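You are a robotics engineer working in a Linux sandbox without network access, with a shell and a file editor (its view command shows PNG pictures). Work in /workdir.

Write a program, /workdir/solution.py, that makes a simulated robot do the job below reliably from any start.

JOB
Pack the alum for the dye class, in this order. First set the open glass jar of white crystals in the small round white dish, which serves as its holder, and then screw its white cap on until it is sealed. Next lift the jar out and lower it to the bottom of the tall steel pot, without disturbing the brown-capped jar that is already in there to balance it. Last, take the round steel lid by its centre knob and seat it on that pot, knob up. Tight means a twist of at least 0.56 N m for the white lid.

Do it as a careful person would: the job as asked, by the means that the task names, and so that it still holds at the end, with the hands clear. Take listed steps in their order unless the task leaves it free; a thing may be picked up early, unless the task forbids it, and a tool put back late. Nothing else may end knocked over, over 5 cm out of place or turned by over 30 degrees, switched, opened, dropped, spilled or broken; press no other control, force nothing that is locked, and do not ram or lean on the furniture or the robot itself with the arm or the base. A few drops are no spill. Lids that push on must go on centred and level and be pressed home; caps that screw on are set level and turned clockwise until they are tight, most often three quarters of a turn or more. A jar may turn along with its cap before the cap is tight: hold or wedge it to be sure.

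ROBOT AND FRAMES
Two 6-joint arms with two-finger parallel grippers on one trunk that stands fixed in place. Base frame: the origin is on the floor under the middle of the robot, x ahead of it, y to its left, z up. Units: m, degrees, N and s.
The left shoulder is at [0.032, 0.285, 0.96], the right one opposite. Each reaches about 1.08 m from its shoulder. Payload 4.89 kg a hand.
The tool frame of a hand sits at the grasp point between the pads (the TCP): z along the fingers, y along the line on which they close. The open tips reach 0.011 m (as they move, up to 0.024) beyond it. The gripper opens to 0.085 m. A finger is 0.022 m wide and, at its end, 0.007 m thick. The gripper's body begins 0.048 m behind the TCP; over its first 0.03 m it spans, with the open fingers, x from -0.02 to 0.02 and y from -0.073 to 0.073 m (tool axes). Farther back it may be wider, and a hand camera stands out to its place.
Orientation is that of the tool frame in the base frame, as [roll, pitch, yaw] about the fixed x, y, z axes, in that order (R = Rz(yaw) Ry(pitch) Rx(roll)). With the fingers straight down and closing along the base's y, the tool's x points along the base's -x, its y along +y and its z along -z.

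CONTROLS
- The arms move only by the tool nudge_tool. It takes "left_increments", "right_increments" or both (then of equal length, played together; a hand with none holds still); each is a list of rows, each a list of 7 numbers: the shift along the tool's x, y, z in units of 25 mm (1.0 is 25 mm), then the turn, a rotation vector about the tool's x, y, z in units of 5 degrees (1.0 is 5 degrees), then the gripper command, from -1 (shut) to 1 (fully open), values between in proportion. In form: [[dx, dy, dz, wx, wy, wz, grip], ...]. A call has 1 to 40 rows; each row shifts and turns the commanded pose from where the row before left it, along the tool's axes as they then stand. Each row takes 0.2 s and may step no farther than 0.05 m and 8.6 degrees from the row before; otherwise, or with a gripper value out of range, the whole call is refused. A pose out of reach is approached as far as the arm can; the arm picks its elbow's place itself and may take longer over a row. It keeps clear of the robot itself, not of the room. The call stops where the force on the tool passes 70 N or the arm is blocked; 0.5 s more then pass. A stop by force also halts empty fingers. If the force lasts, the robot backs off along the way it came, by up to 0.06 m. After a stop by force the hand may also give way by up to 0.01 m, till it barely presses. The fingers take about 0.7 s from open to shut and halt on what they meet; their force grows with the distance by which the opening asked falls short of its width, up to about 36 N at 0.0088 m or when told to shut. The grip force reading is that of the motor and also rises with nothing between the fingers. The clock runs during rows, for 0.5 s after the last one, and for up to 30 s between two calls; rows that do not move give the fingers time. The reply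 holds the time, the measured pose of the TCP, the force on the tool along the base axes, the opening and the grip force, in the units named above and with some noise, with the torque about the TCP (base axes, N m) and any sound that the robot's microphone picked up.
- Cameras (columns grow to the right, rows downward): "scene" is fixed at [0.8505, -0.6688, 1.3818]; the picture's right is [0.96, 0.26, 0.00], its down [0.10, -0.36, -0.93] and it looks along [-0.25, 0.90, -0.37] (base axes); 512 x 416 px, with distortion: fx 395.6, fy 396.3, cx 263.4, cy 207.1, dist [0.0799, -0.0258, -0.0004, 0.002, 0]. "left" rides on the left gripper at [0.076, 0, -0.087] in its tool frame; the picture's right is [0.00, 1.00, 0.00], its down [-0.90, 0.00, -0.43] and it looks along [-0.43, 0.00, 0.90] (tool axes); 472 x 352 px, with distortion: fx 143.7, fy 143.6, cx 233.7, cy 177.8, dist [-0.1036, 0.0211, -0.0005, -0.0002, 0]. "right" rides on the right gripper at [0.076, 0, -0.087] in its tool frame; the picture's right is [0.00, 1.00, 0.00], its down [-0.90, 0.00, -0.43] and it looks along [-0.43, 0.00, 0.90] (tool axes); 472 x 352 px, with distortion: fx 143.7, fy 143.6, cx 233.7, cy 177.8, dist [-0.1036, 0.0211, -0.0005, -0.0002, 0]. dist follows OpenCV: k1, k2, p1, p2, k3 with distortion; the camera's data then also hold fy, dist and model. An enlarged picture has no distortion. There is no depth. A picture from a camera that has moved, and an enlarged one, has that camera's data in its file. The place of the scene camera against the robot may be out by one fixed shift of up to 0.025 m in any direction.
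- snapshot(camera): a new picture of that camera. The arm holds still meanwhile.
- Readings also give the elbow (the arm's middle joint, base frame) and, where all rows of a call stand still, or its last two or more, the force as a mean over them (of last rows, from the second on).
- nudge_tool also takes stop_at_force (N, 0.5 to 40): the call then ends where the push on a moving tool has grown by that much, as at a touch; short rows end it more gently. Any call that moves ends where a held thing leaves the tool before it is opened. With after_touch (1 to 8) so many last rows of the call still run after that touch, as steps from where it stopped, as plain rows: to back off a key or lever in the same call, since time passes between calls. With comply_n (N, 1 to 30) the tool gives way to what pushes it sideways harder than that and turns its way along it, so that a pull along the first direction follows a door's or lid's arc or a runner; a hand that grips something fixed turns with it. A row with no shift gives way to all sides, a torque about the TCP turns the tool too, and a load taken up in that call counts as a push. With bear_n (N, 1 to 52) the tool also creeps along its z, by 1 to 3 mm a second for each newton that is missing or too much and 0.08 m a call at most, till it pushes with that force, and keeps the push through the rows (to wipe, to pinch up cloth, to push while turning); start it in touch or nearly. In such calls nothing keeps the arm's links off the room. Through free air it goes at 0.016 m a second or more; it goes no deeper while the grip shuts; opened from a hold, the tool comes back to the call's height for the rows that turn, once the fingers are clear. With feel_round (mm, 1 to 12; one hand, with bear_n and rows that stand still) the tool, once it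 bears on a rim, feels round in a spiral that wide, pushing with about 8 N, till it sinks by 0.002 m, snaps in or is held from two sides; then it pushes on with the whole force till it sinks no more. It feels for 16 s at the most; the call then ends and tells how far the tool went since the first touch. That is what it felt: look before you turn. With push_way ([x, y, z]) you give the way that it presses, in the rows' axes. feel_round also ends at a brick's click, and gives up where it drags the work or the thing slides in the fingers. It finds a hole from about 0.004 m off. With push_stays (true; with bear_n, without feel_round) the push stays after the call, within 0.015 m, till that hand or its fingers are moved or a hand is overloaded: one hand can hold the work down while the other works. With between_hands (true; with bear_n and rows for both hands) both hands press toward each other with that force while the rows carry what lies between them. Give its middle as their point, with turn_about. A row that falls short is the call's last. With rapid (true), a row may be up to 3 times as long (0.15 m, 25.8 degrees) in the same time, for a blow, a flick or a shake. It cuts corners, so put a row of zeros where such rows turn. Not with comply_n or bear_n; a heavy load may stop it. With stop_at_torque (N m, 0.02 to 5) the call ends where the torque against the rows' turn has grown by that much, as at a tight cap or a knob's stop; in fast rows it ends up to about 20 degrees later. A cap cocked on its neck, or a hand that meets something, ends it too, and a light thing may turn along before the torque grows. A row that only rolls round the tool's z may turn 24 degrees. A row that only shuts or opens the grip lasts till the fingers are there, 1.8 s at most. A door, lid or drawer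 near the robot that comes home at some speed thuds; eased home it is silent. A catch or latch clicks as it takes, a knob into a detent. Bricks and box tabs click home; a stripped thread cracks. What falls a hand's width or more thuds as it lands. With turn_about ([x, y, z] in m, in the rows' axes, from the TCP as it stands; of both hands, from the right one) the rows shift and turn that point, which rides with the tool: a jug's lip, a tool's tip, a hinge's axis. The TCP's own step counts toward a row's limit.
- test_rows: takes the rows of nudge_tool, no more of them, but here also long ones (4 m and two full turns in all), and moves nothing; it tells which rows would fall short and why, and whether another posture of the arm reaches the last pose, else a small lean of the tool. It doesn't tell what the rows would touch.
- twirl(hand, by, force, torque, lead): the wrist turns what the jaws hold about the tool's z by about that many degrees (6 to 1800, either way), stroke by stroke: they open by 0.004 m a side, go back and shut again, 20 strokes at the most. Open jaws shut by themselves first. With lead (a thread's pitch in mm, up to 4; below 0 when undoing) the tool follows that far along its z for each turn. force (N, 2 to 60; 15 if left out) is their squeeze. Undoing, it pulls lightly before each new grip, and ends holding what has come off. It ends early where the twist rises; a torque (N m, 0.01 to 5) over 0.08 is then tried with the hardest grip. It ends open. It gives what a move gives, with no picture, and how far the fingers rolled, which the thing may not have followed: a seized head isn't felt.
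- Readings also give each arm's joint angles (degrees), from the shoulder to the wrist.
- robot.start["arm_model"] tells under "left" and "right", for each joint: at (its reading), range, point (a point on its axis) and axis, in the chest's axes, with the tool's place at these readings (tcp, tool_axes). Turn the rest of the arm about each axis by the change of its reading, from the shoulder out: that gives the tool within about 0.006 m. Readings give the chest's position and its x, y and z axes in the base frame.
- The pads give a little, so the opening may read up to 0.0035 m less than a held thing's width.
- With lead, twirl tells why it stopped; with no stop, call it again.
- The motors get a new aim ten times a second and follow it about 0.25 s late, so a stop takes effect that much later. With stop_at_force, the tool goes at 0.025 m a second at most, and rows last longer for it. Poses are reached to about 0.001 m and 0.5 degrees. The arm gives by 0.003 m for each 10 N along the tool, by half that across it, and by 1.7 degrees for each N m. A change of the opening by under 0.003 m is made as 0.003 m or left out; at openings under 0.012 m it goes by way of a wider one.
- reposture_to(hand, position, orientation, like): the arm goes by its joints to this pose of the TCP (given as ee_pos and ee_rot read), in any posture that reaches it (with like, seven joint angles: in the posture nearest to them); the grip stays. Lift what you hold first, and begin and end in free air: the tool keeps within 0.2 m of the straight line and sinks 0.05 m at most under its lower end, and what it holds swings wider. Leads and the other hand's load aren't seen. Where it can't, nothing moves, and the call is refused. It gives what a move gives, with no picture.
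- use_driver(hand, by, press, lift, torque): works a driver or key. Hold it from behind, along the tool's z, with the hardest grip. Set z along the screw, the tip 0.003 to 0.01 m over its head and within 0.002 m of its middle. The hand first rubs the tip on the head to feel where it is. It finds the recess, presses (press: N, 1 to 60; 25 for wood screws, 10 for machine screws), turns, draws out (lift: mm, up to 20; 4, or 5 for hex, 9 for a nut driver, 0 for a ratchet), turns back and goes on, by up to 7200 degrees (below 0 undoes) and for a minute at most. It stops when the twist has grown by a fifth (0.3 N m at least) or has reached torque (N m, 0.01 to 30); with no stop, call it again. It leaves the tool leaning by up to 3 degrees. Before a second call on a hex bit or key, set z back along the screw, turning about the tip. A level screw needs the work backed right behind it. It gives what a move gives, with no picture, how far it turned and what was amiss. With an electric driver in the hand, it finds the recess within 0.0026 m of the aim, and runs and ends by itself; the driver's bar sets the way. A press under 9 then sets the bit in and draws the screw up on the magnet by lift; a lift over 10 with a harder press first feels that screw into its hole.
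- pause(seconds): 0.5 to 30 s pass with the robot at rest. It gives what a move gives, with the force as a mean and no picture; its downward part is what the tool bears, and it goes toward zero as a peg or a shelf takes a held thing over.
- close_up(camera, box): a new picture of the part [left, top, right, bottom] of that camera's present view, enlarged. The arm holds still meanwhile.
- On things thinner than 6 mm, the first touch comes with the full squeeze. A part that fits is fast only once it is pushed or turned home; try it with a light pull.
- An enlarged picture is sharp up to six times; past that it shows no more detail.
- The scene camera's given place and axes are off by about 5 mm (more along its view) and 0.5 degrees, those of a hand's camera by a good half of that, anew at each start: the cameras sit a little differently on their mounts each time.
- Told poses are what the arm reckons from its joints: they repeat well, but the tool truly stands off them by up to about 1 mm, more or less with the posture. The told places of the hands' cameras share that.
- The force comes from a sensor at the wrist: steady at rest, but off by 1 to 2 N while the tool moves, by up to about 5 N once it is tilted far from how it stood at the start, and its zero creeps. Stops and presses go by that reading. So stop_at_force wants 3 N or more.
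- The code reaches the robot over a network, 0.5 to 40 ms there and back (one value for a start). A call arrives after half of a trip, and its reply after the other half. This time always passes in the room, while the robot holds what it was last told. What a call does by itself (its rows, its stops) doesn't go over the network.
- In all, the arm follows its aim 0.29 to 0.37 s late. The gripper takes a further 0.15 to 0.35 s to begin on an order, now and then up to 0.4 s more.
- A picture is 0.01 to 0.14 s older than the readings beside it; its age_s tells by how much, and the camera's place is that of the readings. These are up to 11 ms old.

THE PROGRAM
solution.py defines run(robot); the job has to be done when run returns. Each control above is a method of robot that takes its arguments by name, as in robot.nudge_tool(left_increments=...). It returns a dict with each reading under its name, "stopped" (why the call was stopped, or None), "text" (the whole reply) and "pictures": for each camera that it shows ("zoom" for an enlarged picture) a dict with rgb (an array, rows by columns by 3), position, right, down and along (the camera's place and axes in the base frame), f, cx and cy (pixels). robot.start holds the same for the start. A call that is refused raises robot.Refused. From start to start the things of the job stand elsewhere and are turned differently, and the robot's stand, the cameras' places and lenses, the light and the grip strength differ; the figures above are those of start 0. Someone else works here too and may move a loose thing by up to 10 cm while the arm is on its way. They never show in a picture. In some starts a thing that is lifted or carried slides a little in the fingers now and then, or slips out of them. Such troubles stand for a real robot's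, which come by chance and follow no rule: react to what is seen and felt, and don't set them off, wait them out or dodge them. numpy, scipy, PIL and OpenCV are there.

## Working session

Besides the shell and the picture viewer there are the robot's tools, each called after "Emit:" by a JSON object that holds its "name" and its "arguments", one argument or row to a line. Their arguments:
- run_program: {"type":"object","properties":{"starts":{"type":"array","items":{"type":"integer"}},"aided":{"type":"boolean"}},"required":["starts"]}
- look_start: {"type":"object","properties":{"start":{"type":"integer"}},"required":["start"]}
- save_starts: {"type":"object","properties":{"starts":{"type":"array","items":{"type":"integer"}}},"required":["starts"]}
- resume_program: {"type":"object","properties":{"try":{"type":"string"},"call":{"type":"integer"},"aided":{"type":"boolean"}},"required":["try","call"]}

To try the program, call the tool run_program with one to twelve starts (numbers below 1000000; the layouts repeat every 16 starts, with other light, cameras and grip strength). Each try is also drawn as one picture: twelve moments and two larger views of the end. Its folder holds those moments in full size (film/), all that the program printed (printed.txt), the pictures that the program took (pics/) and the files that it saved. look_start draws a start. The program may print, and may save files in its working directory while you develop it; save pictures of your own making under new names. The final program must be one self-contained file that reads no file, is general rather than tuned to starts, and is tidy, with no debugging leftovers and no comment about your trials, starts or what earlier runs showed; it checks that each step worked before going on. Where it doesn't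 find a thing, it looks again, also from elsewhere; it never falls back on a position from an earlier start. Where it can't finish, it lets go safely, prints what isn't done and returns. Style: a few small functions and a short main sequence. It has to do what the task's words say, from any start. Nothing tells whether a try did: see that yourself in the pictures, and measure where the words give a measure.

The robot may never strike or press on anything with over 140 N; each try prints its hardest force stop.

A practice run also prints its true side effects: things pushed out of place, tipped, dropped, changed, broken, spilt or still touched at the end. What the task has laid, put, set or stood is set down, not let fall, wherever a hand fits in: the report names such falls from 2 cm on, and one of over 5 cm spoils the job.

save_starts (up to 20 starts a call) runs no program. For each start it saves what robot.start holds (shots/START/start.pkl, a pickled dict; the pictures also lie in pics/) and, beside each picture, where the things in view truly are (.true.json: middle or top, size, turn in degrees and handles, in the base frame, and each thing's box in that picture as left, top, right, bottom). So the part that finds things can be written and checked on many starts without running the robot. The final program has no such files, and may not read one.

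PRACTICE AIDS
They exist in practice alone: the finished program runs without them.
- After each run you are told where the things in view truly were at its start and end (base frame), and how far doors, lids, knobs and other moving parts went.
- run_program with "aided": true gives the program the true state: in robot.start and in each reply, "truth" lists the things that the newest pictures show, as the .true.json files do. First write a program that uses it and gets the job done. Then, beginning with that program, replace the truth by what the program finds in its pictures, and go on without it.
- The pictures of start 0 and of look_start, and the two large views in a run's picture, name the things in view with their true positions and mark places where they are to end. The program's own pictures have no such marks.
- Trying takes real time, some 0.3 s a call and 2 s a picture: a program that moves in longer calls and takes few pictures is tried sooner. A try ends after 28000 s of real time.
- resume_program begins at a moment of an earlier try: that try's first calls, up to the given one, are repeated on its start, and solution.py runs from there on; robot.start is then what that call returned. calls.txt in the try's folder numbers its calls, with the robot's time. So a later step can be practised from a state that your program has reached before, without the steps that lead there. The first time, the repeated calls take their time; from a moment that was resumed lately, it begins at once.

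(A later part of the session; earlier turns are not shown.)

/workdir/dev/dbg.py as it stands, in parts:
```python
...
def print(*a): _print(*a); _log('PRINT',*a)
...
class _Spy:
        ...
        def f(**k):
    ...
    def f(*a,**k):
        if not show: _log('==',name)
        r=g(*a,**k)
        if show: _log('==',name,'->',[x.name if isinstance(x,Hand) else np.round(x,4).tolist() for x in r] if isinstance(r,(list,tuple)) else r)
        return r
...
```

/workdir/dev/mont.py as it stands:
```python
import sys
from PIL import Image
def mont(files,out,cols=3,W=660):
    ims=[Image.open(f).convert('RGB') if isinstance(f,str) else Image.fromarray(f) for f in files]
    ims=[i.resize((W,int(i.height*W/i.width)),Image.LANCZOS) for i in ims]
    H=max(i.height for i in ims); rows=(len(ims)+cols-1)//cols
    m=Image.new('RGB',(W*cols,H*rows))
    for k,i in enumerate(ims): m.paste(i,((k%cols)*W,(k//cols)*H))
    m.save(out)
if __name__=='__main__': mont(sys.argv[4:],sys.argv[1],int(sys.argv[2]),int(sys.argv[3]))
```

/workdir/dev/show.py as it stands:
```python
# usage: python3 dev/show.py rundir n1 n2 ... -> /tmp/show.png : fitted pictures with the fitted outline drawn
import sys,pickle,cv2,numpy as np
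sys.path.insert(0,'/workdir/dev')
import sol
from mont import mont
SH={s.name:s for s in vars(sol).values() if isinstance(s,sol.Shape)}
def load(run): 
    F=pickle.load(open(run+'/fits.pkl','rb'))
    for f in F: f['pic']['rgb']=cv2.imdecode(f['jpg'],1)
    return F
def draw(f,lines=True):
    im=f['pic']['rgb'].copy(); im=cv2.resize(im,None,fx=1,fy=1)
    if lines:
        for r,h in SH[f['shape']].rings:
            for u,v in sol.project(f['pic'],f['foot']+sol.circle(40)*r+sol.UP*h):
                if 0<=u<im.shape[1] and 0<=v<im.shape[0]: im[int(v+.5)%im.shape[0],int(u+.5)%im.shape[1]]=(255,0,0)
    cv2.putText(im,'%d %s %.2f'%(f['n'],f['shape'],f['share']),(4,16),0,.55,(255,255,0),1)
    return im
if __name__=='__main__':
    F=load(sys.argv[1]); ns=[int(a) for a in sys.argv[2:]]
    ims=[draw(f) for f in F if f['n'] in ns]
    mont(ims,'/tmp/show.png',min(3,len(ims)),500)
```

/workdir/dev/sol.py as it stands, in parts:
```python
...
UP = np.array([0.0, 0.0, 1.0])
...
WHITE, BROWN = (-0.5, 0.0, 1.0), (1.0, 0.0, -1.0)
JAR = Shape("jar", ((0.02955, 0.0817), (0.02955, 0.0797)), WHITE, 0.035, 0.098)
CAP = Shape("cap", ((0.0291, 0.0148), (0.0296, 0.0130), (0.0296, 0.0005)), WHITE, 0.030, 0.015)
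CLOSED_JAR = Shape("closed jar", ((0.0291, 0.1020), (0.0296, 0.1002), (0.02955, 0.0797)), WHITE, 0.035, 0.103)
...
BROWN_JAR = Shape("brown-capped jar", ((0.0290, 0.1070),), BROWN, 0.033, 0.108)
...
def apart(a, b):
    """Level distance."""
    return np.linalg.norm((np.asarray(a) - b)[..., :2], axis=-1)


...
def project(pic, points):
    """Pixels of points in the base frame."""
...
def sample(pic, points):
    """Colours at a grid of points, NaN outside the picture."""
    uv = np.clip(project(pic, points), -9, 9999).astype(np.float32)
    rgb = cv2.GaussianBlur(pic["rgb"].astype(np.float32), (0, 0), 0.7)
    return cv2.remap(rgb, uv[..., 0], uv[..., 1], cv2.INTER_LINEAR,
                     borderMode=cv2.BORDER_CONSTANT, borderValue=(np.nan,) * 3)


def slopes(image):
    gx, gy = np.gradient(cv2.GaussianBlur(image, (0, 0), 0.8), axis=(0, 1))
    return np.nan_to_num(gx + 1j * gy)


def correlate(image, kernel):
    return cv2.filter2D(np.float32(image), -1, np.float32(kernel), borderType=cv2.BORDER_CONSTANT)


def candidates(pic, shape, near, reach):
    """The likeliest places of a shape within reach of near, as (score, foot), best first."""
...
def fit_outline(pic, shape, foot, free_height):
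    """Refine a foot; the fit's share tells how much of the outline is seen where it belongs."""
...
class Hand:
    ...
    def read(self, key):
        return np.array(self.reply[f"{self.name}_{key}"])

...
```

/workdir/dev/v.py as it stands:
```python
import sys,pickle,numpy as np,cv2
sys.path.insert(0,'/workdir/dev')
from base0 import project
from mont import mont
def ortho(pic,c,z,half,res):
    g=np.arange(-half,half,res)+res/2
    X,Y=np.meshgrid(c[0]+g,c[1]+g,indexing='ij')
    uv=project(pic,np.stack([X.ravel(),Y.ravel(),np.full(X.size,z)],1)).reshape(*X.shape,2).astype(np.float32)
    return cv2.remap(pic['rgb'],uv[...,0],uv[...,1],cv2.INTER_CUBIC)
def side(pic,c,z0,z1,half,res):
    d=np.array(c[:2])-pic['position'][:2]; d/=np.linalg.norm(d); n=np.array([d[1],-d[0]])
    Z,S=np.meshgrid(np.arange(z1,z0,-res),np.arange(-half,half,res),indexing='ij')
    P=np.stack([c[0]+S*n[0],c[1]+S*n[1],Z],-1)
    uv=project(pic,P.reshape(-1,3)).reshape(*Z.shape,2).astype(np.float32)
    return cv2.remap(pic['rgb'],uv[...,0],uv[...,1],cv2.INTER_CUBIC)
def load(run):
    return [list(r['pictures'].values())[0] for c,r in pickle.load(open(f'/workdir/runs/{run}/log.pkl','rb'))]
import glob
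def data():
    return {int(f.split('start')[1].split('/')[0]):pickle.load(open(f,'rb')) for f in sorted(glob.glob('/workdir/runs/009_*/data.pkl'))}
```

View /tmp/show.png

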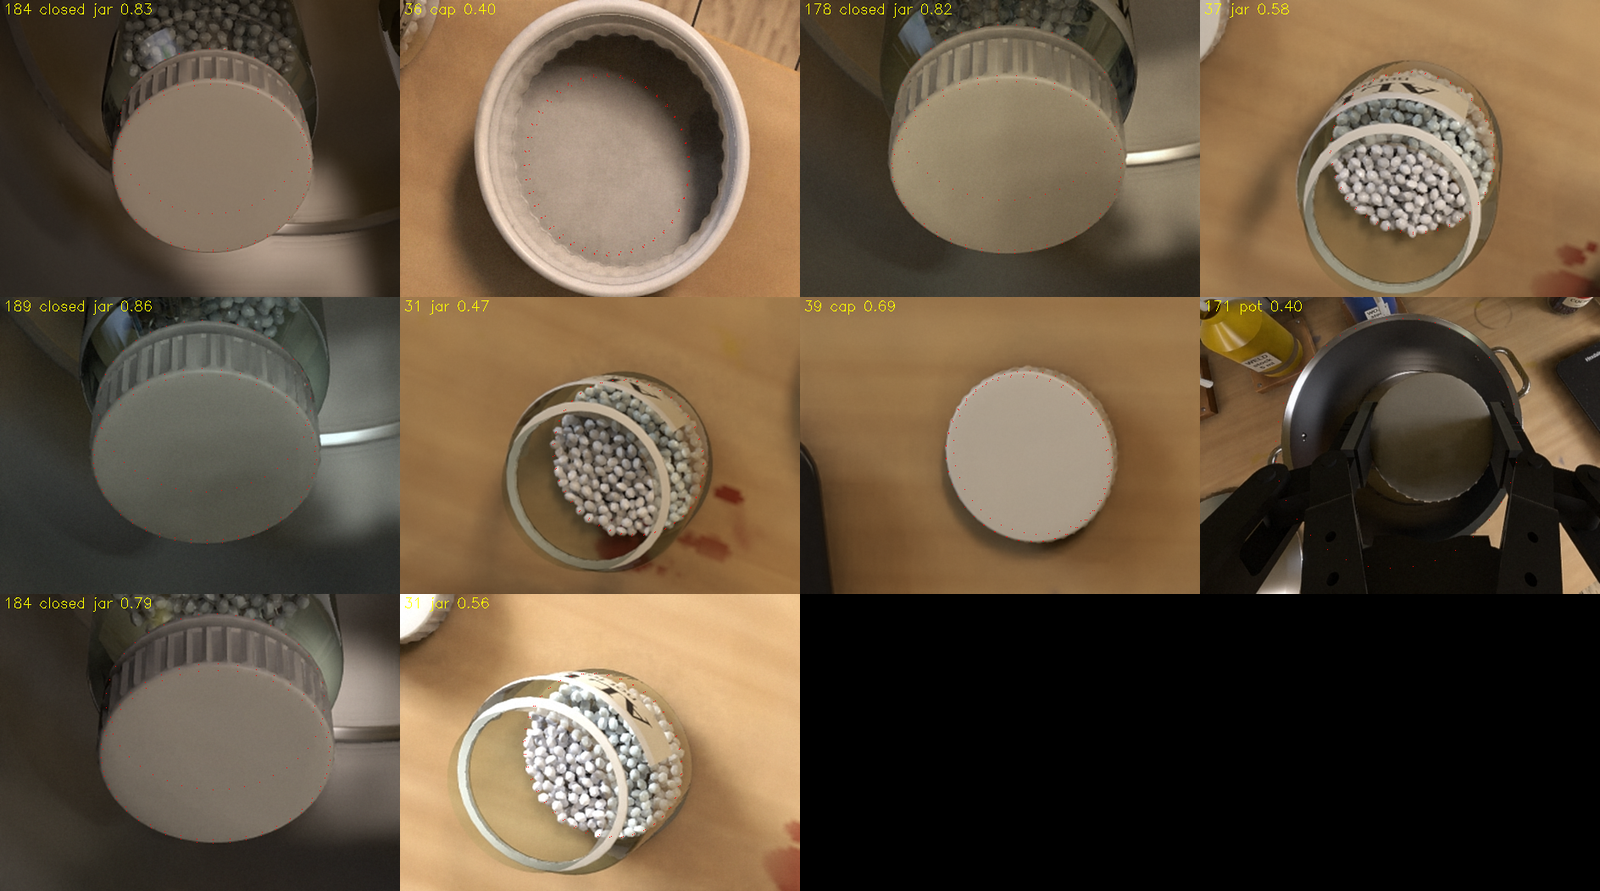

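```bash
cd /workdir; for s in 1 2 3 4 5 6 7 8; do echo "-- $s"; awk '/===== setting the jar/{f=1} /== lift/{f=0} f' runs/013_start$s/log.txt | grep -E "wide|fit" | grep -v "dish" | head -7 | grep -vE "fixed" | cut -c11-150 | sed 's/, / /g'; done; ls runs/013_start4/pics | head -8; sed -n 1,40p dev/e1.py
```

```text
-- 1
wide #31 jar [(0.4 [0.644 -0.176 0.86]) (0.24 [0.638 -0.159 0.86]) (0.21 [0.708 0.166 0.86])]
fit #32 jar free score 0.46 share 0.93 [ 0.6444 -0.1755  0.8592] err [ 0.4 -0.5 -0.8] tilt 0
wide #36 cap [(0.24 [0.888 -0.096 0.86]) (0.22 [0.669 -0.006 0.86]) (0.18 [0.894 -0.079 0.86])]
wide #38 cap [(0.76 [0.669 -0.341 0.86]) (0.18 [0.888 -0.29 0.86]) (0.17 [0.679 -0.091 0.86])]
fit #39 cap free score 0.77 share 0.93 [ 0.6699 -0.3401  0.8605] err [-0.1 -0.1  0.5] tilt 0
fit #43 jar free score 0.54 share 0.95 [ 0.6438 -0.1758  0.8592] err [-0.2 -0.8 -0.8] tilt 0
-- 2
wide #30 jar [(0.54 [0.596 -0.204 0.86]) (0.4 [0.597 -0.183 0.86]) (0.32 [0.674 0.16 0.86])]
fit #31 jar free score 0.57 share 0.96 [ 0.5955 -0.204   0.8588] err [-0.5 -0.  -1.2] tilt 0
wide #35 cap [(0.25 [0.621 -0.097 0.86]) (0.21 [0.638 -0.092 0.86]) (0.21 [0.634 -0.112 0.86])]
fit #36 cap free score 0.25 share 0.40 [ 0.623  -0.0978  0.8604] err [-47.  242.2   0.4] tilt 0
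wide #38 cap [(0.73 [0.669 -0.34 0.86]) (0.35 [0.63 -0.1 0.86]) (0.2 [0.888 -0.29 0.86])]
fit #39 cap free score 0.76 share 0.91 [ 0.6694 -0.3395  0.8599] err [-0.6  0.5 -0.1] tilt 0
fit #43 jar free score 0.50 share 0.97 [ 0.596  -0.2035  0.8598] err [ 0.   0.5 -0.2] tilt 0
-- 3
wide #30 jar [(0.38 [0.688 -0.132 0.86]) (0.31 [0.703 -0.142 0.86]) (0.18 [0.464 -0.039 0.86])]
fit #31 jar free score 0.36 share 0.93 [ 0.7027 -0.1412  0.8596] err [-0.3 -0.2 -0.4] tilt 0
wide #35 cap [(0.73 [0.669 -0.24 0.86]) (0.22 [0.619 0.011 0.86]) (0.21 [0.624 -0.006 0.86])]
fit #36 cap free score 0.77 share 0.96 [ 0.6697 -0.2397  0.86  ] err [-0.3  0.3  0. ] tilt 0
fit #40 jar free score 0.57 share 0.93 [ 0.7032 -0.1412  0.8596] err [ 0.2 -0.2 -0.4] tilt 0
-- 4
wide #36 jar [(0.42 [0.723 -0.08 0.86]) (0.4 [0.742 -0.08 0.86]) (0.25 [0.723 0.03 0.86])]
fit #37 jar free score 0.21 share 0.58 [ 0.7333 -0.0785  0.8228] err [ -8.7   0.5 -37.2] tilt 0
fit #38 jar free score 0.52 share 0.96 [ 0.7433 -0.079   0.8596] err [ 1.3  0.  -0.4] tilt 0
wide #42 cap [(0.75 [0.72 -0.19 0.86]) (0.23 [0.874 0.051 0.86]) (0.19 [0.766 0.048 0.86])]
fit #43 cap free score 0.76 share 0.99 [ 0.7203 -0.1896  0.8602] err [0.3 0.4 0.2] tilt 0
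fit #47 jar free score 0.57 share 0.93 [ 0.7424 -0.0785  0.8597] err [ 0.4  0.5 -0.3] tilt 0
-- 5
wide #30 jar [(0.45 [0.687 -0.141 0.86]) (0.4 [0.703 -0.152 0.86]) (0.19 [0.714 0.167 0.86])]
fit #31 jar free score 0.34 share 0.47 [ 0.6955 -0.1461  0.8214] err [ -7.5   4.9 -38.6] tilt 0
fit #32 jar free score 0.47 share 0.93 [ 0.7024 -0.1511  0.8591] err [-0.6 -0.1 -0.9] tilt 0
wide #36 cap [(0.24 [0.62 -0.045 0.86]) (0.21 [0.831 -0.148 0.86]) (0.18 [0.64 -0.037 0.86])]
wide #38 cap [(0.76 [0.669 -0.341 0.86]) (0.21 [0.625 -0.062 0.86]) (0.2 [0.832 -0.121 0.86])]
fit #39 cap free score 0.77 share 0.69 [ 0.6719 -0.3426  0.8488] err [  1.9  -2.6 -11.2] tilt 0
fit #43 jar free score 0.57 share 0.93 [ 0.7031 -0.1515  0.8598] err [ 0.1 -0.5 -0.2] tilt 0
-- 6
wide #34 jar [(0.4 [0.662 -0.15 0.86]) (0.27 [0.672 -0.165 0.86]) (0.26 [0.706 -0.054 0.86])]
fit #35 jar free score 0.43 share 0.76 [ 0.6706 -0.1626  0.8612] err [-1.4  0.4  1.2] tilt 0
wide #39 cap [(0.22 [0.897 -0.061 0.86]) (0.16 [0.739 -0.045 0.86]) (0.16 [0.852 0.081 0.86])]
wide #41 cap [(0.74 [0.717 -0.29 0.86]) (0.14 [0.86 -0.31 0.86]) (0.14 [0.73 -0.131 0.86])]
fit #42 cap free score 0.75 share 0.96 [ 0.7182 -0.2897  0.861 ] err [-1.8  0.3  1. ] tilt 0
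fit #46 jar free score 0.60 share 0.93 [ 0.6715 -0.163   0.86  ] err [-0.5  0.   0. ] tilt 0
-- 7
wide #30 jar [(0.38 [0.606 -0.031 0.86]) (0.26 [0.627 0.044 0.86]) (0.17 [0.463 -0.04 0.86])]
fit #31 jar free score 0.50 share 0.89 [ 0.6051 -0.031   0.8603] err [ 0.1 -0.   0.3] tilt 0
wide #35 cap [(0.77 [0.67 -0.24 0.86]) (0.23 [0.65 0.076 0.86]) (0.21 [0.639 0.062 0.86])]
fit #36 cap free score 0.78 share 0.95 [ 0.6705 -0.2389  0.8598] err [ 0.5  1.1 -0.2] tilt 0
fit #40 jar free score 0.41 share 0.81 [ 0.6051 -0.0301  0.8597] err [ 0.1  0.9 -0.3] tilt 0
-- 8
wide #30 jar [(0.38 [0.694 -0.172 0.86]) (0.37 [0.71 -0.189 0.86]) (0.2 [0.464 -0.036 0.86])]
fit #31 jar free score 0.25 share 0.56 [ 0.701  -0.1795  0.8276] err [-10.    8.5 -32.4] tilt 0
fit #32 jar free score 0.52 share 0.93 [ 0.7113 -0.1895  0.8583] err [ 0.3 -1.5 -1.7] tilt 0
wide #36 cap [(0.23 [0.624 -0.034 0.86]) (0.2 [0.678 -0.115 0.86]) (0.18 [0.877 -0.144 0.86])]
wide #38 cap [(0.76 [0.668 -0.292 0.86]) (0.19 [0.888 -0.242 0.86]) (0.18 [0.678 -0.116 0.86])]
fit #39 cap free score 0.78 share 0.87 [ 0.669  -0.291   0.8603] err [-1.  -1.   0.3] tilt 0
fit #43 jar free score 0.53 share 0.92 [ 0.7113 -0.1897  0.86  ] err [ 0.3 -1.7  0. ] tilt 0
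000_left.json
000_left.png
000_right.json
000_right.png
000_scene.json
000_scene.png
004_zoom.json
004_zoom.png
from v import data
from vis import *
np.set_printoptions(precision=1,suppress=True,linewidth=200)
D=data()
N={JAR.name:'alum jar',CAP.name:'white lid',DISH.name:'weighing dish',POT.name:'mordant pot',LID.name:'stock pot lid',KNOB.name:'stock pot lid',BROWN_CAP.name:'brown lid'}
def true(T,sh): return np.array([*T[N[sh.name]][:2],BENCH])
if __name__=='__main__':
  for sh,idx,near,reach in ((JAR,(0,),(.68,-.1),.35),(JAR,(1,2),(.68,-.1),.35),(CAP,(0,),(.68,-.1),.35),(CAP,(1,2),(.68,-.1),.35),(DISH,(0,),(.68,-.1),.35),(DISH,(1,2),(.68,-.1),.35),(POT,(0,),(.9,0),.3),(POT,(13,),(.9,0),.3),(LID,(13,),(.8,.33),.35),(POT,(11,),(.9,0),.3)):
    tr=[];fa=[]
    for s,(o,T) in D.items():
        C=[c for i in idx for c in candidates(o[i][2],sh,np.array([*near,BENCH]),reach)]
        ok=[np.linalg.norm(c[1]-true(T,sh))<.015 for c in C]
        tr.append(max([c[0] for c,k in zip(C,ok) if k],default=0)); fa.append(max([c[0] for c,k in zip(C,ok) if not k],default=0))
    print(sh.name,idx,'true',(np.array(tr)*100).astype(int),'false',(np.array(fa)*100).astype(int))
  for sh,i in ((JAR,4),(CAP,3),(DISH,5),(DISH,8),(POT,12),(POT,16),(BROWN_CAP,12),(BROWN_CAP,16),(LID,14),(KNOB,15)):
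    R=[]
    for s,(o,T) in D.items():
        C=candidates(o[i][2],sh,true(T,sh),.03); f=fit_outline(o[i][2],sh,C[0][1],True); g=fit_outline(o[i][2],sh,C[0][1])
        R.append([C[0][0]*100,C[1][0]*100,f.share*100,g.share*100,*(f.foot-true(T,sh))*1000,*(g.foot-true(T,sh))[:2]*1000])
    R=np.array(R); print(sh.name,i,'min',R.min(0)[:4],'mean',R.mean(0),'sd',R.std(0)[4:])
```

```bash
cd /workdir; cat runs/013_start4/pics/004_zoom.json | head -c 600; echo; cat > dev/e3.py <<'EOF'
import sys,glob,re,json,pickle,numpy as np,cv2
sys.path.insert(0,'/workdir/dev')
import sol
from sol import *
from PIL import Image
SH={s.name:s for s in vars(sol).values() if isinstance(s,Shape)}
def getpic(run,n):
    j=json.load(open(f'{run}/pics/{n:03d}_zoom.json')); j=j.get('camera',j) if isinstance(j.get('camera'),dict) else j
    pic={k:(np.array(v) if isinstance(v,list) else v) for k,v in j.items()}; pic['rgb']=np.array(Image.open(f'{run}/pics/{n:03d}_zoom.png').convert('RGB')); return pic
def wides(runs):
    for run in runs:
        F=pickle.load(open(run+'/fits.pkl','rb'))
        for l in open(run+'/log.txt'):
            m=re.search(r'wide #(\d+) (.*?) \[',l)
            if m:
                t=[f['truth'] for f in F if f['shape']==m[2] and f['n']>int(m[1]) and f['truth']]
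                if t: yield run,int(m[1]),SH[m[2]],getpic(run,int(m[1])),np.array([*t[0]['centre'][:2],.86])
def scores(pic,shape,near,reach):
    radius, height = shape.rings[0]
    step = 0.002 if radius > 0.1 else 0.0012
    n, m = int((reach + radius) / step) + 4, int(radius / step) + 4
    x, y = np.mgrid[-n:n + 1, -n:n + 1] * step
    def from_above(level): return np.log(sample(pic, np.dstack([x, y, level + 0 * x]) + near) + 8)
    spoke = np.add.outer(np.arange(-m, m + 1), 1j * np.arange(-m, m + 1)) + 1e-9
    ring, inward = np.exp(-0.5 * (abs(spoke) - radius / step) ** 2), -spoke / abs(spoke)
    view = from_above(height)
    cc=lambda field,kernel: correlate(field.real, kernel.real) + correlate(field.imag, kernel.imag)
    g = slopes(view @ np.float32(shape.mix or WHITE)); A=cc(g / (abs(g) + 0.03), inward * ring / ring.sum())
    g = slopes(view); B=cc((g * g).sum(2) / ((abs(g) ** 2).sum(2) + 0.002), inward ** 2 * ring / ring.sum())
    G=1
    if shape in (JAR, CAP, CLOSED_JAR):
        face, disc = from_above(0.02) if shape is JAR else view, abs(spoke) < 0.022 / step
        grain = correlate(np.minimum(abs(slopes(face[..., 2])) / 0.05, 1), disc / disc.sum())
        G= grain if shape is JAR else 1 - grain
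    return x+near[0],y+near[1],A*G,B*G,np.sqrt(np.maximum(A,0)*np.maximum(B,0))*G,(A+B)/2*G
if __name__=='__main__':
  R={}
  for run,n,sh,pic,t in wides(sorted(glob.glob('runs/013*'))):
    if not sh.mix: continue
    x,y,*S=scores(pic,sh,np.array([.72,-.1,.86]),.36); ok=np.hypot(x-t[0],y-t[1])<.008
    u,v=project(pic,t+UP*sh.height); H,W=pic['rgb'].shape[:2]
    vis=25<u<W-25 and 25<v<H-25
    R.setdefault(sh.name,[]).append([(s[ok].max() if vis else np.nan,s[~ok].max()) for s in S])
  for k,r in R.items():
    r=np.array(r)*100
    for i,nm in enumerate('ABCD'): print(k[:5],nm,'true',r[:,i,0][~np.isnan(r[:,i,0])].astype(int),'false',r[:,i,1].astype(int))
EOF
python3 dev/e3.py
```

```text
{"position": [0.6729, -0.1079, 1.3321], "right": [-0.2682, 0.9634, 0.0014], "down": [0.6126, 0.1694, 0.7721], "along": [0.7436, 0.2079, -0.6355], "f": 128.6, "cx": 234.3, "cy": 186.1, "age_s": 0.092}Traceback (most recent call last):
  File "/workdir/dev/e3.py", line 38, in <module>
    for run,n,sh,pic,t in wides(sorted(glob.glob('runs/013*'))):
                          ~~~~~^^^^^^^^^^^^^^^^^^^^^^^^^^^^^^^^
  File "/workdir/dev/e3.py", line 17, in wides
    if t: yield run,int(m[1]),SH[m[2]],getpic(run,int(m[1])),np.array([*t[0]['centre'][:2],.86])
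                                       ~~~~~~^^^^^^^^^^^^^^^
  File "/workdir/dev/e3.py", line 8, in getpic
    j=json.load(open(f'{run}/pics/{n:03d}_zoom.json')); j=j.get('camera',j) if isinstance(j.get('camera'),dict) else j
                ~~~~^^^^^^^^^^^^^^^^^^^^^^^^^^^^^^^^^
FileNotFoundError: [Errno 2] No such file or directory: 'runs/013_start1/pics/003_zoom.json'
```

```bash
cd /workdir; ls runs/013_start1/pics | grep png | tr '\n' ' ' | cut -c1-700; grep -E "wide" runs/013_start1/log.txt | cut -c1-40
```

```text
000_left.png 000_right.png 000_scene.png 004_zoom.png 005_zoom.png 007_zoom.png 008_zoom.png 012_zoom.png 015_zoom.png 018_zoom.png 021_zoom.png 028_zoom.png 030_zoom.png 033_zoom.png 036_zoom.png 039_zoom.png 042_zoom.png 043_zoom.png 045_zoom.png 047_zoom.png 050_zoom.png 051_zoom.png 055_zoom.png 059_zoom.png 062_zoom.png 064_zoom.png 067_zoom.png 068_zoom.png 070_zoom.png 073_zoom.png 081_zoom.png 084_zoom.png 087_zoom.png 092_zoom.png 095_zoom.png 097_zoom.png 100_zoom.png 102_zoom.png 103_zoom.png 107_zoom.png 114_zoom.png 115_zoom.png 117_zoom.png 125_zoom.png 129_zoom.png 177_zoom.png 180_zoom.png 182_zoom.png 183_zoom.png 184_zoom.png 186_zoom.png 191_zoom.png 194_zoom.png 196_zoom.
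   8.1    wide #3 pot [(0.71, [0.898, -0
  10.5    wide #6 dish [(0.75, [0.673, -
  79.3    wide #31 jar [(0.4, [0.644, -0
  83.9    wide #36 cap [(0.24, [0.888, -
  86.7    wide #38 cap [(0.76, [0.669, -
 283.4    wide #152 brown-capped jar [(0
 366.3    wide #187 steel lid [(0.75, [0
 447.4    wide #221 steel lid [(0.75, [0
```

```bash
cd /workdir; python3 - <<'EOF'
s=open('dev/e3.py').read()
s=s.replace("def getpic(run,n):\n","def getpic(run,n):\n    k=[int(l.split()[0]) for l in open(run+'/calls.txt') if 'close_up' in l].index(n); n=int(sorted(glob.glob(run+'/pics/*_zoom.png'))[k].split('/')[-1][:3])\n")
open('dev/e3.py','w').write(s)
EOF
python3 dev/e3.py
```

```text
dish A true [75 67 68 69 75 65 66 68] false [42 40 33 41 63 40 32 34]
dish B true [88 89 83 86 89 88 84 87] false [82 63 57 67 84 68 74 59]
dish C true [82 75 74 77 81 71 74 75] false [58 34 34 47 70 51 47 34]
dish D true [82 76 75 77 82 71 74 76] false [61 34 36 47 70 53 50 37]
jar A true [39 46 28 40 41 28 39 34] false [36 46 39 41 44 42 34 41]
jar B true [50 66 37 49 53 39 55 46] false [47 45 36 46 51 51 49 44]
jar C true [44 55 32 44 47 33 42 40] false [39 42 37 41 44 43 39 37]
jar D true [44 56 33 45 47 34 42 40] false [39 42 37 41 44 43 39 37]
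cap A true [74 75 69 69 71 74 70 75 73 72 77 73 73] false [69 66 31 33 32 46 76 72 42 45 51 49 39]
cap B true [88 88 81 82 86 88 79 90 87 87 90 86 86] false [78 75 42 51 48 46 89 85 42 45 59 47 38]
cap C true [81 81 74 76 78 81 75 82 80 79 83 79 79] false [73 70 30 41 31 46 83 78 41 45 55 48 38]
cap D true [81 82 75 76 79 81 75 83 80 79 83 79 80] false [74 71 30 42 31 46 83 78 41 45 55 48 38]
brown A true [69 64 66 74 62 65 70 58] false [68 42 45 51 55 38 60 35]
brown B true [76 72 80 81 76 79 77 73] false [63 36 36 40 63 44 45 42]
brown C true [71 65 69 76 66 70 72 65] false [65 29 38 40 54 36 52 34]
brown D true [71 66 69 76 67 70 73 65] false [65 31 39 41 54 36 53 34]
```

```bash
cd /workdir; cat > dev/e4.py <<'EOF'
import sys,glob,re,collections,numpy as np
sys.path.insert(0,'/workdir/dev')
import show,sol
from sol import *
G=collections.defaultdict(list)
for run in sorted(sum([glob.glob(a) for a in sys.argv[1:]],[])):
    seen=set(); step=''; steps={}
    for l in open(run+'/log.txt'):
        if '=====' in l: step=l.split('=====')[1].split()[:3]; step=step[0][:4]+step[2][:3] if len(step)>2 else ''
        m=re.search(r'fit #(\d+)',l)
        if m: steps[int(m[1])]=step
    for f in show.load(run):
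        t=f['truth']
        if f['n'] in seen or not t or f['n']<30 or t['tilt']>2: continue
        seen.add(f['n']); sh=show.SH[f['shape']]
        if not sh.mix or sh is BROWN_JAR: continue
        tf=np.array([*t['centre'][:2],t['foot_top_z'][0]])
        if apart(tf,f['near'])>.03: continue
        d=np.linalg.norm(f['pic']['position']-tf-UP*sh.rings[0][1]); rng='in' if d<.135 else 'near' if d<.225 else 'far'
        r=[]
        for g in (sh,sh._replace(mix=None)):
            C=candidates(f['pic'],g,f['near'],.016); F=[(s,fit_outline(f['pic'],g,c,f['free'])) for s,c in C if s>.6*C[0][0] or s==C[0][0]]
            s,b=max(F,key=lambda x:x[1].share); r+=[s,b.share,*(b.foot-tf)*1000]
        G[sh.name,steps[f['n']],'free' if f['free'] else 'fix',rng].append(r)
np.set_printoptions(precision=1,suppress=True,floatmode='fixed')
for k in sorted(G):
    a=np.array(G[k]); print('%-10s %-7s %-4s %-4s n%2d'%(*k,len(a)),*['| sc %.2f sh %.2f %s max %s'%(a[:,i].min(),a[:,i+1].min(),np.median(a[:,i+2:i+5],0),abs(a[:,i+2:i+5]).max(0)) for i in (0,5)])
EOF
python3 dev/e4.py runs/012* 'runs/013*' | sed 's/  */ /g'
```

```text
cap settcap fix in n 9 | sc 0.39 sh 0.89 [-0.4 -0.1 -1.1] max [1.1 1.9 1.4] | sc 0.69 sh 0.75 [-0.4 -0.1 -1.1] max [1.0 1.8 1.4]
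cap settcap free far n18 | sc 0.58 sh 0.82 [-0.8 -0.4 1.9] max [2.6 1.6 5.4] | sc 0.73 sh 0.82 [-0.8 -0.3 1.6] max [2.6 1.6 5.3]
cap settcap free in n36 | sc 0.26 sh 0.38 [-0.0 -0.2 -1.4] max [2.5 2.0 5.3] | sc 0.56 sh 0.89 [ 0.1 -0.1 -1.2] max [1.4 2.0 2.2]
cap settcap free near n 9 | sc 0.74 sh 1.00 [-0.2 -0.4 -1.1] max [1.1 1.5 1.4] | sc 0.84 sh 0.98 [-0.2 -0.3 -1.2] max [1.0 1.5 1.5]
cap settjar free far n 9 | sc 0.75 sh 0.69 [-0.2 0.3 0.0] max [ 1.9 2.6 11.2] | sc 0.88 sh 0.70 [-0.2 -0.0 -0.5] max [ 2.1 2.2 11.0]
closed jar lowejar fix in n 9 | sc 0.03 sh 0.49 [ 0.5 -0.2 -0.8] max [4.7 1.4 3.8] | sc 0.59 sh 0.42 [ 1.1 -0.1 -0.8] max [3.1 1.2 3.8]
closed jar lowejar free far n18 | sc 0.26 sh 0.68 [ 1.1 0.2 -3.0] max [5.6 2.7 6.1] | sc 0.63 sh 0.70 [ 1.6 0.3 -3.4] max [5.4 2.8 5.5]
closed jar lowejar free in n47 | sc 0.03 sh 0.28 [ 0.2 -0.4 -0.7] max [14.5 9.8 8.2] | sc 0.48 sh 0.61 [ 0.7 -0.4 -1.0] max [2.6 2.4 2.4]
closed jar lowejar free near n 9 | sc 0.16 sh 0.68 [ 0.5 -0.6 -0.8] max [1.5 1.5 3.8] | sc 0.66 sh 0.67 [ 0.4 0.0 -0.7] max [1.4 1.6 1.7]
closed jar screcap free far n18 | sc 0.58 sh 0.92 [0.1 0.2 0.2] max [2.0 1.5 3.8] | sc 0.74 sh 0.93 [0.1 0.3 0.1] max [2.1 1.5 4.0]
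closed jar screcap free near n18 | sc 0.49 sh 0.97 [-0.3 0.1 1.2] max [1.3 1.5 1.8] | sc 0.71 sh 0.96 [-0.2 0.1 1.2] max [1.3 1.5 1.8]
closed jar settcap free far n 9 | sc 0.62 sh 0.95 [-0.2 0.1 2.4] max [1.2 1.0 2.7] | sc 0.77 sh 0.96 [-0.2 0.2 2.2] max [1.3 1.0 2.6]
dish findthi free far n 3 | sc 0.68 sh 0.68 [-0.3 -0.2 0.4] max [1.7 0.5 0.4] | sc 0.87 sh 0.77 [-0.3 -0.2 0.2] max [1.5 0.4 1.8]
dish settjar fix near n 9 | sc 0.42 sh 0.68 [ 0.2 0.0 -0.1] max [1.2 1.3 0.6] | sc 0.53 sh 0.70 [ 0.1 0.0 -0.1] max [1.1 1.3 0.6]
dish settjar free far n 9 | sc 0.76 sh 0.82 [ 0.1 -0.0 -0.1] max [0.8 1.2 0.6] | sc 0.83 sh 0.78 [ 0.1 0.0 -0.3] max [0.8 1.2 0.6]
jar settcap fix near n 9 | sc 0.37 sh 0.69 [0.2 0.1 0.2] max [1.3 1.0 0.7] | sc 0.33 sh 0.36 [-0.1 0.5 0.2] max [14.6 5.2 0.7]
jar settcap free far n 9 | sc 0.56 sh 0.93 [0.3 0.1 0.2] max [1.2 0.9 0.7] | sc 0.78 sh 0.90 [0.3 0.1 0.1] max [1.2 1.0 0.7]
jar settjar fix in n 9 | sc 0.29 sh 0.42 [ 0.4 -0.5 -0.3] max [5.2 0.9 0.8] | sc 0.64 sh 0.78 [ 0.2 -0.5 -0.3] max [1.3 1.8 0.8]
jar settjar free far n21 | sc 0.21 sh 0.47 [ 0.1 -0.0 -0.2] max [10.0 8.5 38.6] | sc 0.46 sh 0.42 [ 0.1 -0.1 -0.4] max [15.9 9.9 30.4]
jar settjar free in n46 | sc 0.31 sh 0.39 [ 0.4 -0.0 -0.2] max [7.6 2.0 5.2] | sc 0.65 sh 0.85 [ 0.6 0.0 -0.2] max [1.9 1.8 1.5]
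jar settjar free near n 9 | sc 0.41 sh 0.81 [ 0.1 -0.2 -0.3] max [1.1 1.7 0.8] | sc 0.63 sh 0.93 [ 0.2 -0.1 -0.3] max [1.1 1.7 0.9]
```

```bash
cd /workdir; cat > solution.py <<'EOF'
import numpy as np
from scipy.spatial.transform import Rotation as Ro
def run(robot):
    S={'r':robot.start}
    def go(p,n=6,**k):
        r=S['r']; R=Ro.from_euler('xyz',r['left_ee_rot'],degrees=True).as_matrix()
        R1=Ro.from_euler('xyz',[180,-40,-45.7],degrees=True).as_matrix()
        d=(np.array(p)-r['left_ee_pos'])@R/n/.025; w=Ro.from_matrix(R.T@R1).as_rotvec(degrees=True)/5/n
        S['r']=r=robot.nudge_tool(left_increments=[[*map(float,d),*map(float,w),-1]]*n,**k); return r
    def lid():
        r=robot.snapshot(camera='left'); t=[t for t in r['truth'] if t['name']=='stock pot lid'][0]; p=[t for t in r['truth'] if t['name']=='mordant pot']
        return t['centre'],t['tilt'],p[0]['centre'][:2] if p else ''
    for dx in (-.002,-.003,-.004,-.006,-.008):
        go((.8832+dx,-.1262,1.123)); go((.8832+dx,-.1262,1.121),2)
        a=lid()
        r=go((.8832+dx,-.1262,1.100),14,stop_at_force=5)
        print(dx,a,'->',r['left_ee_pos'],r['left_contact_force'],lid())
        go(np.array(r['left_ee_pos'])+(0,0,.016))
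EOF
```

```text
(no output)
```

Emit:
{"name": "resume_program", "arguments": {
  "try": "013_start2",
  "call": 198,
  "aided": true
}}

```text
start 2: the program ran to its end; ended at 432 s after 30 calls; force stops 0; side effects: mordant pot lid is still touched; picture: runs/014_start2/film.png
truly, at the start (base frame, m): alum jar middle [0.596, -0.204, 0.909], turned -177.0 degrees; weighing dish top [0.618, -0.096, 0.868], turned 0.0 degrees; mordant pot middle [0.887, -0.13, 0.956], turned -91.0 degrees; stock pot lid middle [0.758, 0.259, 0.89], turned 31.0 degrees
truly, at the end (base frame, m): weighing dish top [0.618, -0.096, 0.868], turned 0.0 degrees; mordant pot middle [0.887, -0.13, 0.956], turned -91.0 degrees; stock pot lid middle [0.878, -0.129, 1.095], turned 7.0 degrees; woad dye bottle pump middle [1.106, -0.16, 1.065], slid to -0.0 (shut 0.0, open 0.013); weld dye bottle pump middle [1.106, 0.04, 1.065], slid to -0.0 (shut 0.0, open 0.013); weighing dish middle [0.618, -0.096, 0.883], turned 0.0 degrees; small spray bottle trigger middle [1.13, -0.389, 1.04], turned to -0.0 degrees (shut 0.0, open 20.0); nettle dye jar middle [1.154, -0.146, 1.405], turned -90.0 degrees; kitchen scale tare button middle [0.684, -0.555, 0.879], slid to -0.0 (shut 0.0, open 0.002); copper dye jar middle [1.155, -0.257, 1.405], turned -90.0 degrees; weld dye jar middle [1.169, -0.028, 1.405], turned -90.0 degrees; dye bench second drawer middle [0.793, 0.0, 0.73], slid to 0.0 (shut 0.0, open 0.34); small spray bottle middle [1.13, -0.42, 0.972], turned -90.0 degrees; madder dye bottle pump middle [1.106, 0.24, 1.065], slid to -0.0 (shut 0.0, open 0.013)
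truly, parts that move: right hot plate heat dial turns from 210 (shut) to 0 (open) degrees: 210 at the start, 210 to 210 on the way, 210 at the end; woad dye bottle pump slides from 0 (shut) to 13 (open) mm: -0 at the start, -0 to -0 on the way, -0 at the end; weld dye bottle pump slides from 0 (shut) to 13 (open) mm: -0 at the start, -0 to -0 on the way, -0 at the end; kitchen scale tare button slides from 0 (shut) to 2 (open) mm: -0 at the start, -0 to -0 on the way, -0 at the end; dye bench second drawer slides from 0 (shut) to 340 (open) mm: 0 at the start, 0 to 0 on the way, 0 at the end; dye bench third drawer slides from 0 (shut) to 340 (open) mm: 0 at the start, 0 to 0 on the way, 0 at the end; small spray bottle trigger turns from 0 (shut) to 20 (open) degrees: -0 at the start, -0 to -0 on the way, -0 at the end; madder dye bottle pump slides from 0 (shut) to 13 (open) mm: -0 at the start, -0 to -0 on the way, -0 at the end
-0.002 ([0.884, -0.13, 1.088], 0, [0.887, -0.13]) -> [0.8811, -0.1262, 1.1112] [-0.4, 0.6, -4.7] ([0.884, -0.129, 1.079], 1, [0.887, -0.13])
-0.003 ([0.883, -0.129, 1.089], 1, [0.887, -0.13]) -> [0.8812, -0.1257, 1.1101] [-0.3, 1.0, -3.6] ([0.884, -0.129, 1.077], 1, [0.887, -0.13])
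-0.004 ([0.882, -0.129, 1.088], 2, [0.887, -0.13]) -> [0.8793, -0.1255, 1.1109] [-1.0, 0.7, -2.4] ([0.882, -0.128, 1.078], 2, [0.887, -0.13])
-0.006 ([0.88, -0.129, 1.089], 2, [0.887, -0.13]) -> [0.8776, -0.1256, 1.1112] [0.4, 0.4, -2.1] ([0.88, -0.128, 1.079], 2, [0.887, -0.13])
-0.008 ([0.877, -0.129, 1.088], 2, [0.887, -0.13]) -> [0.8749, -0.1258, 1.1124] [0.0, 0.7, -2.1] ([0.877, -0.129, 1.08], 2, [0.887, -0.13])
```

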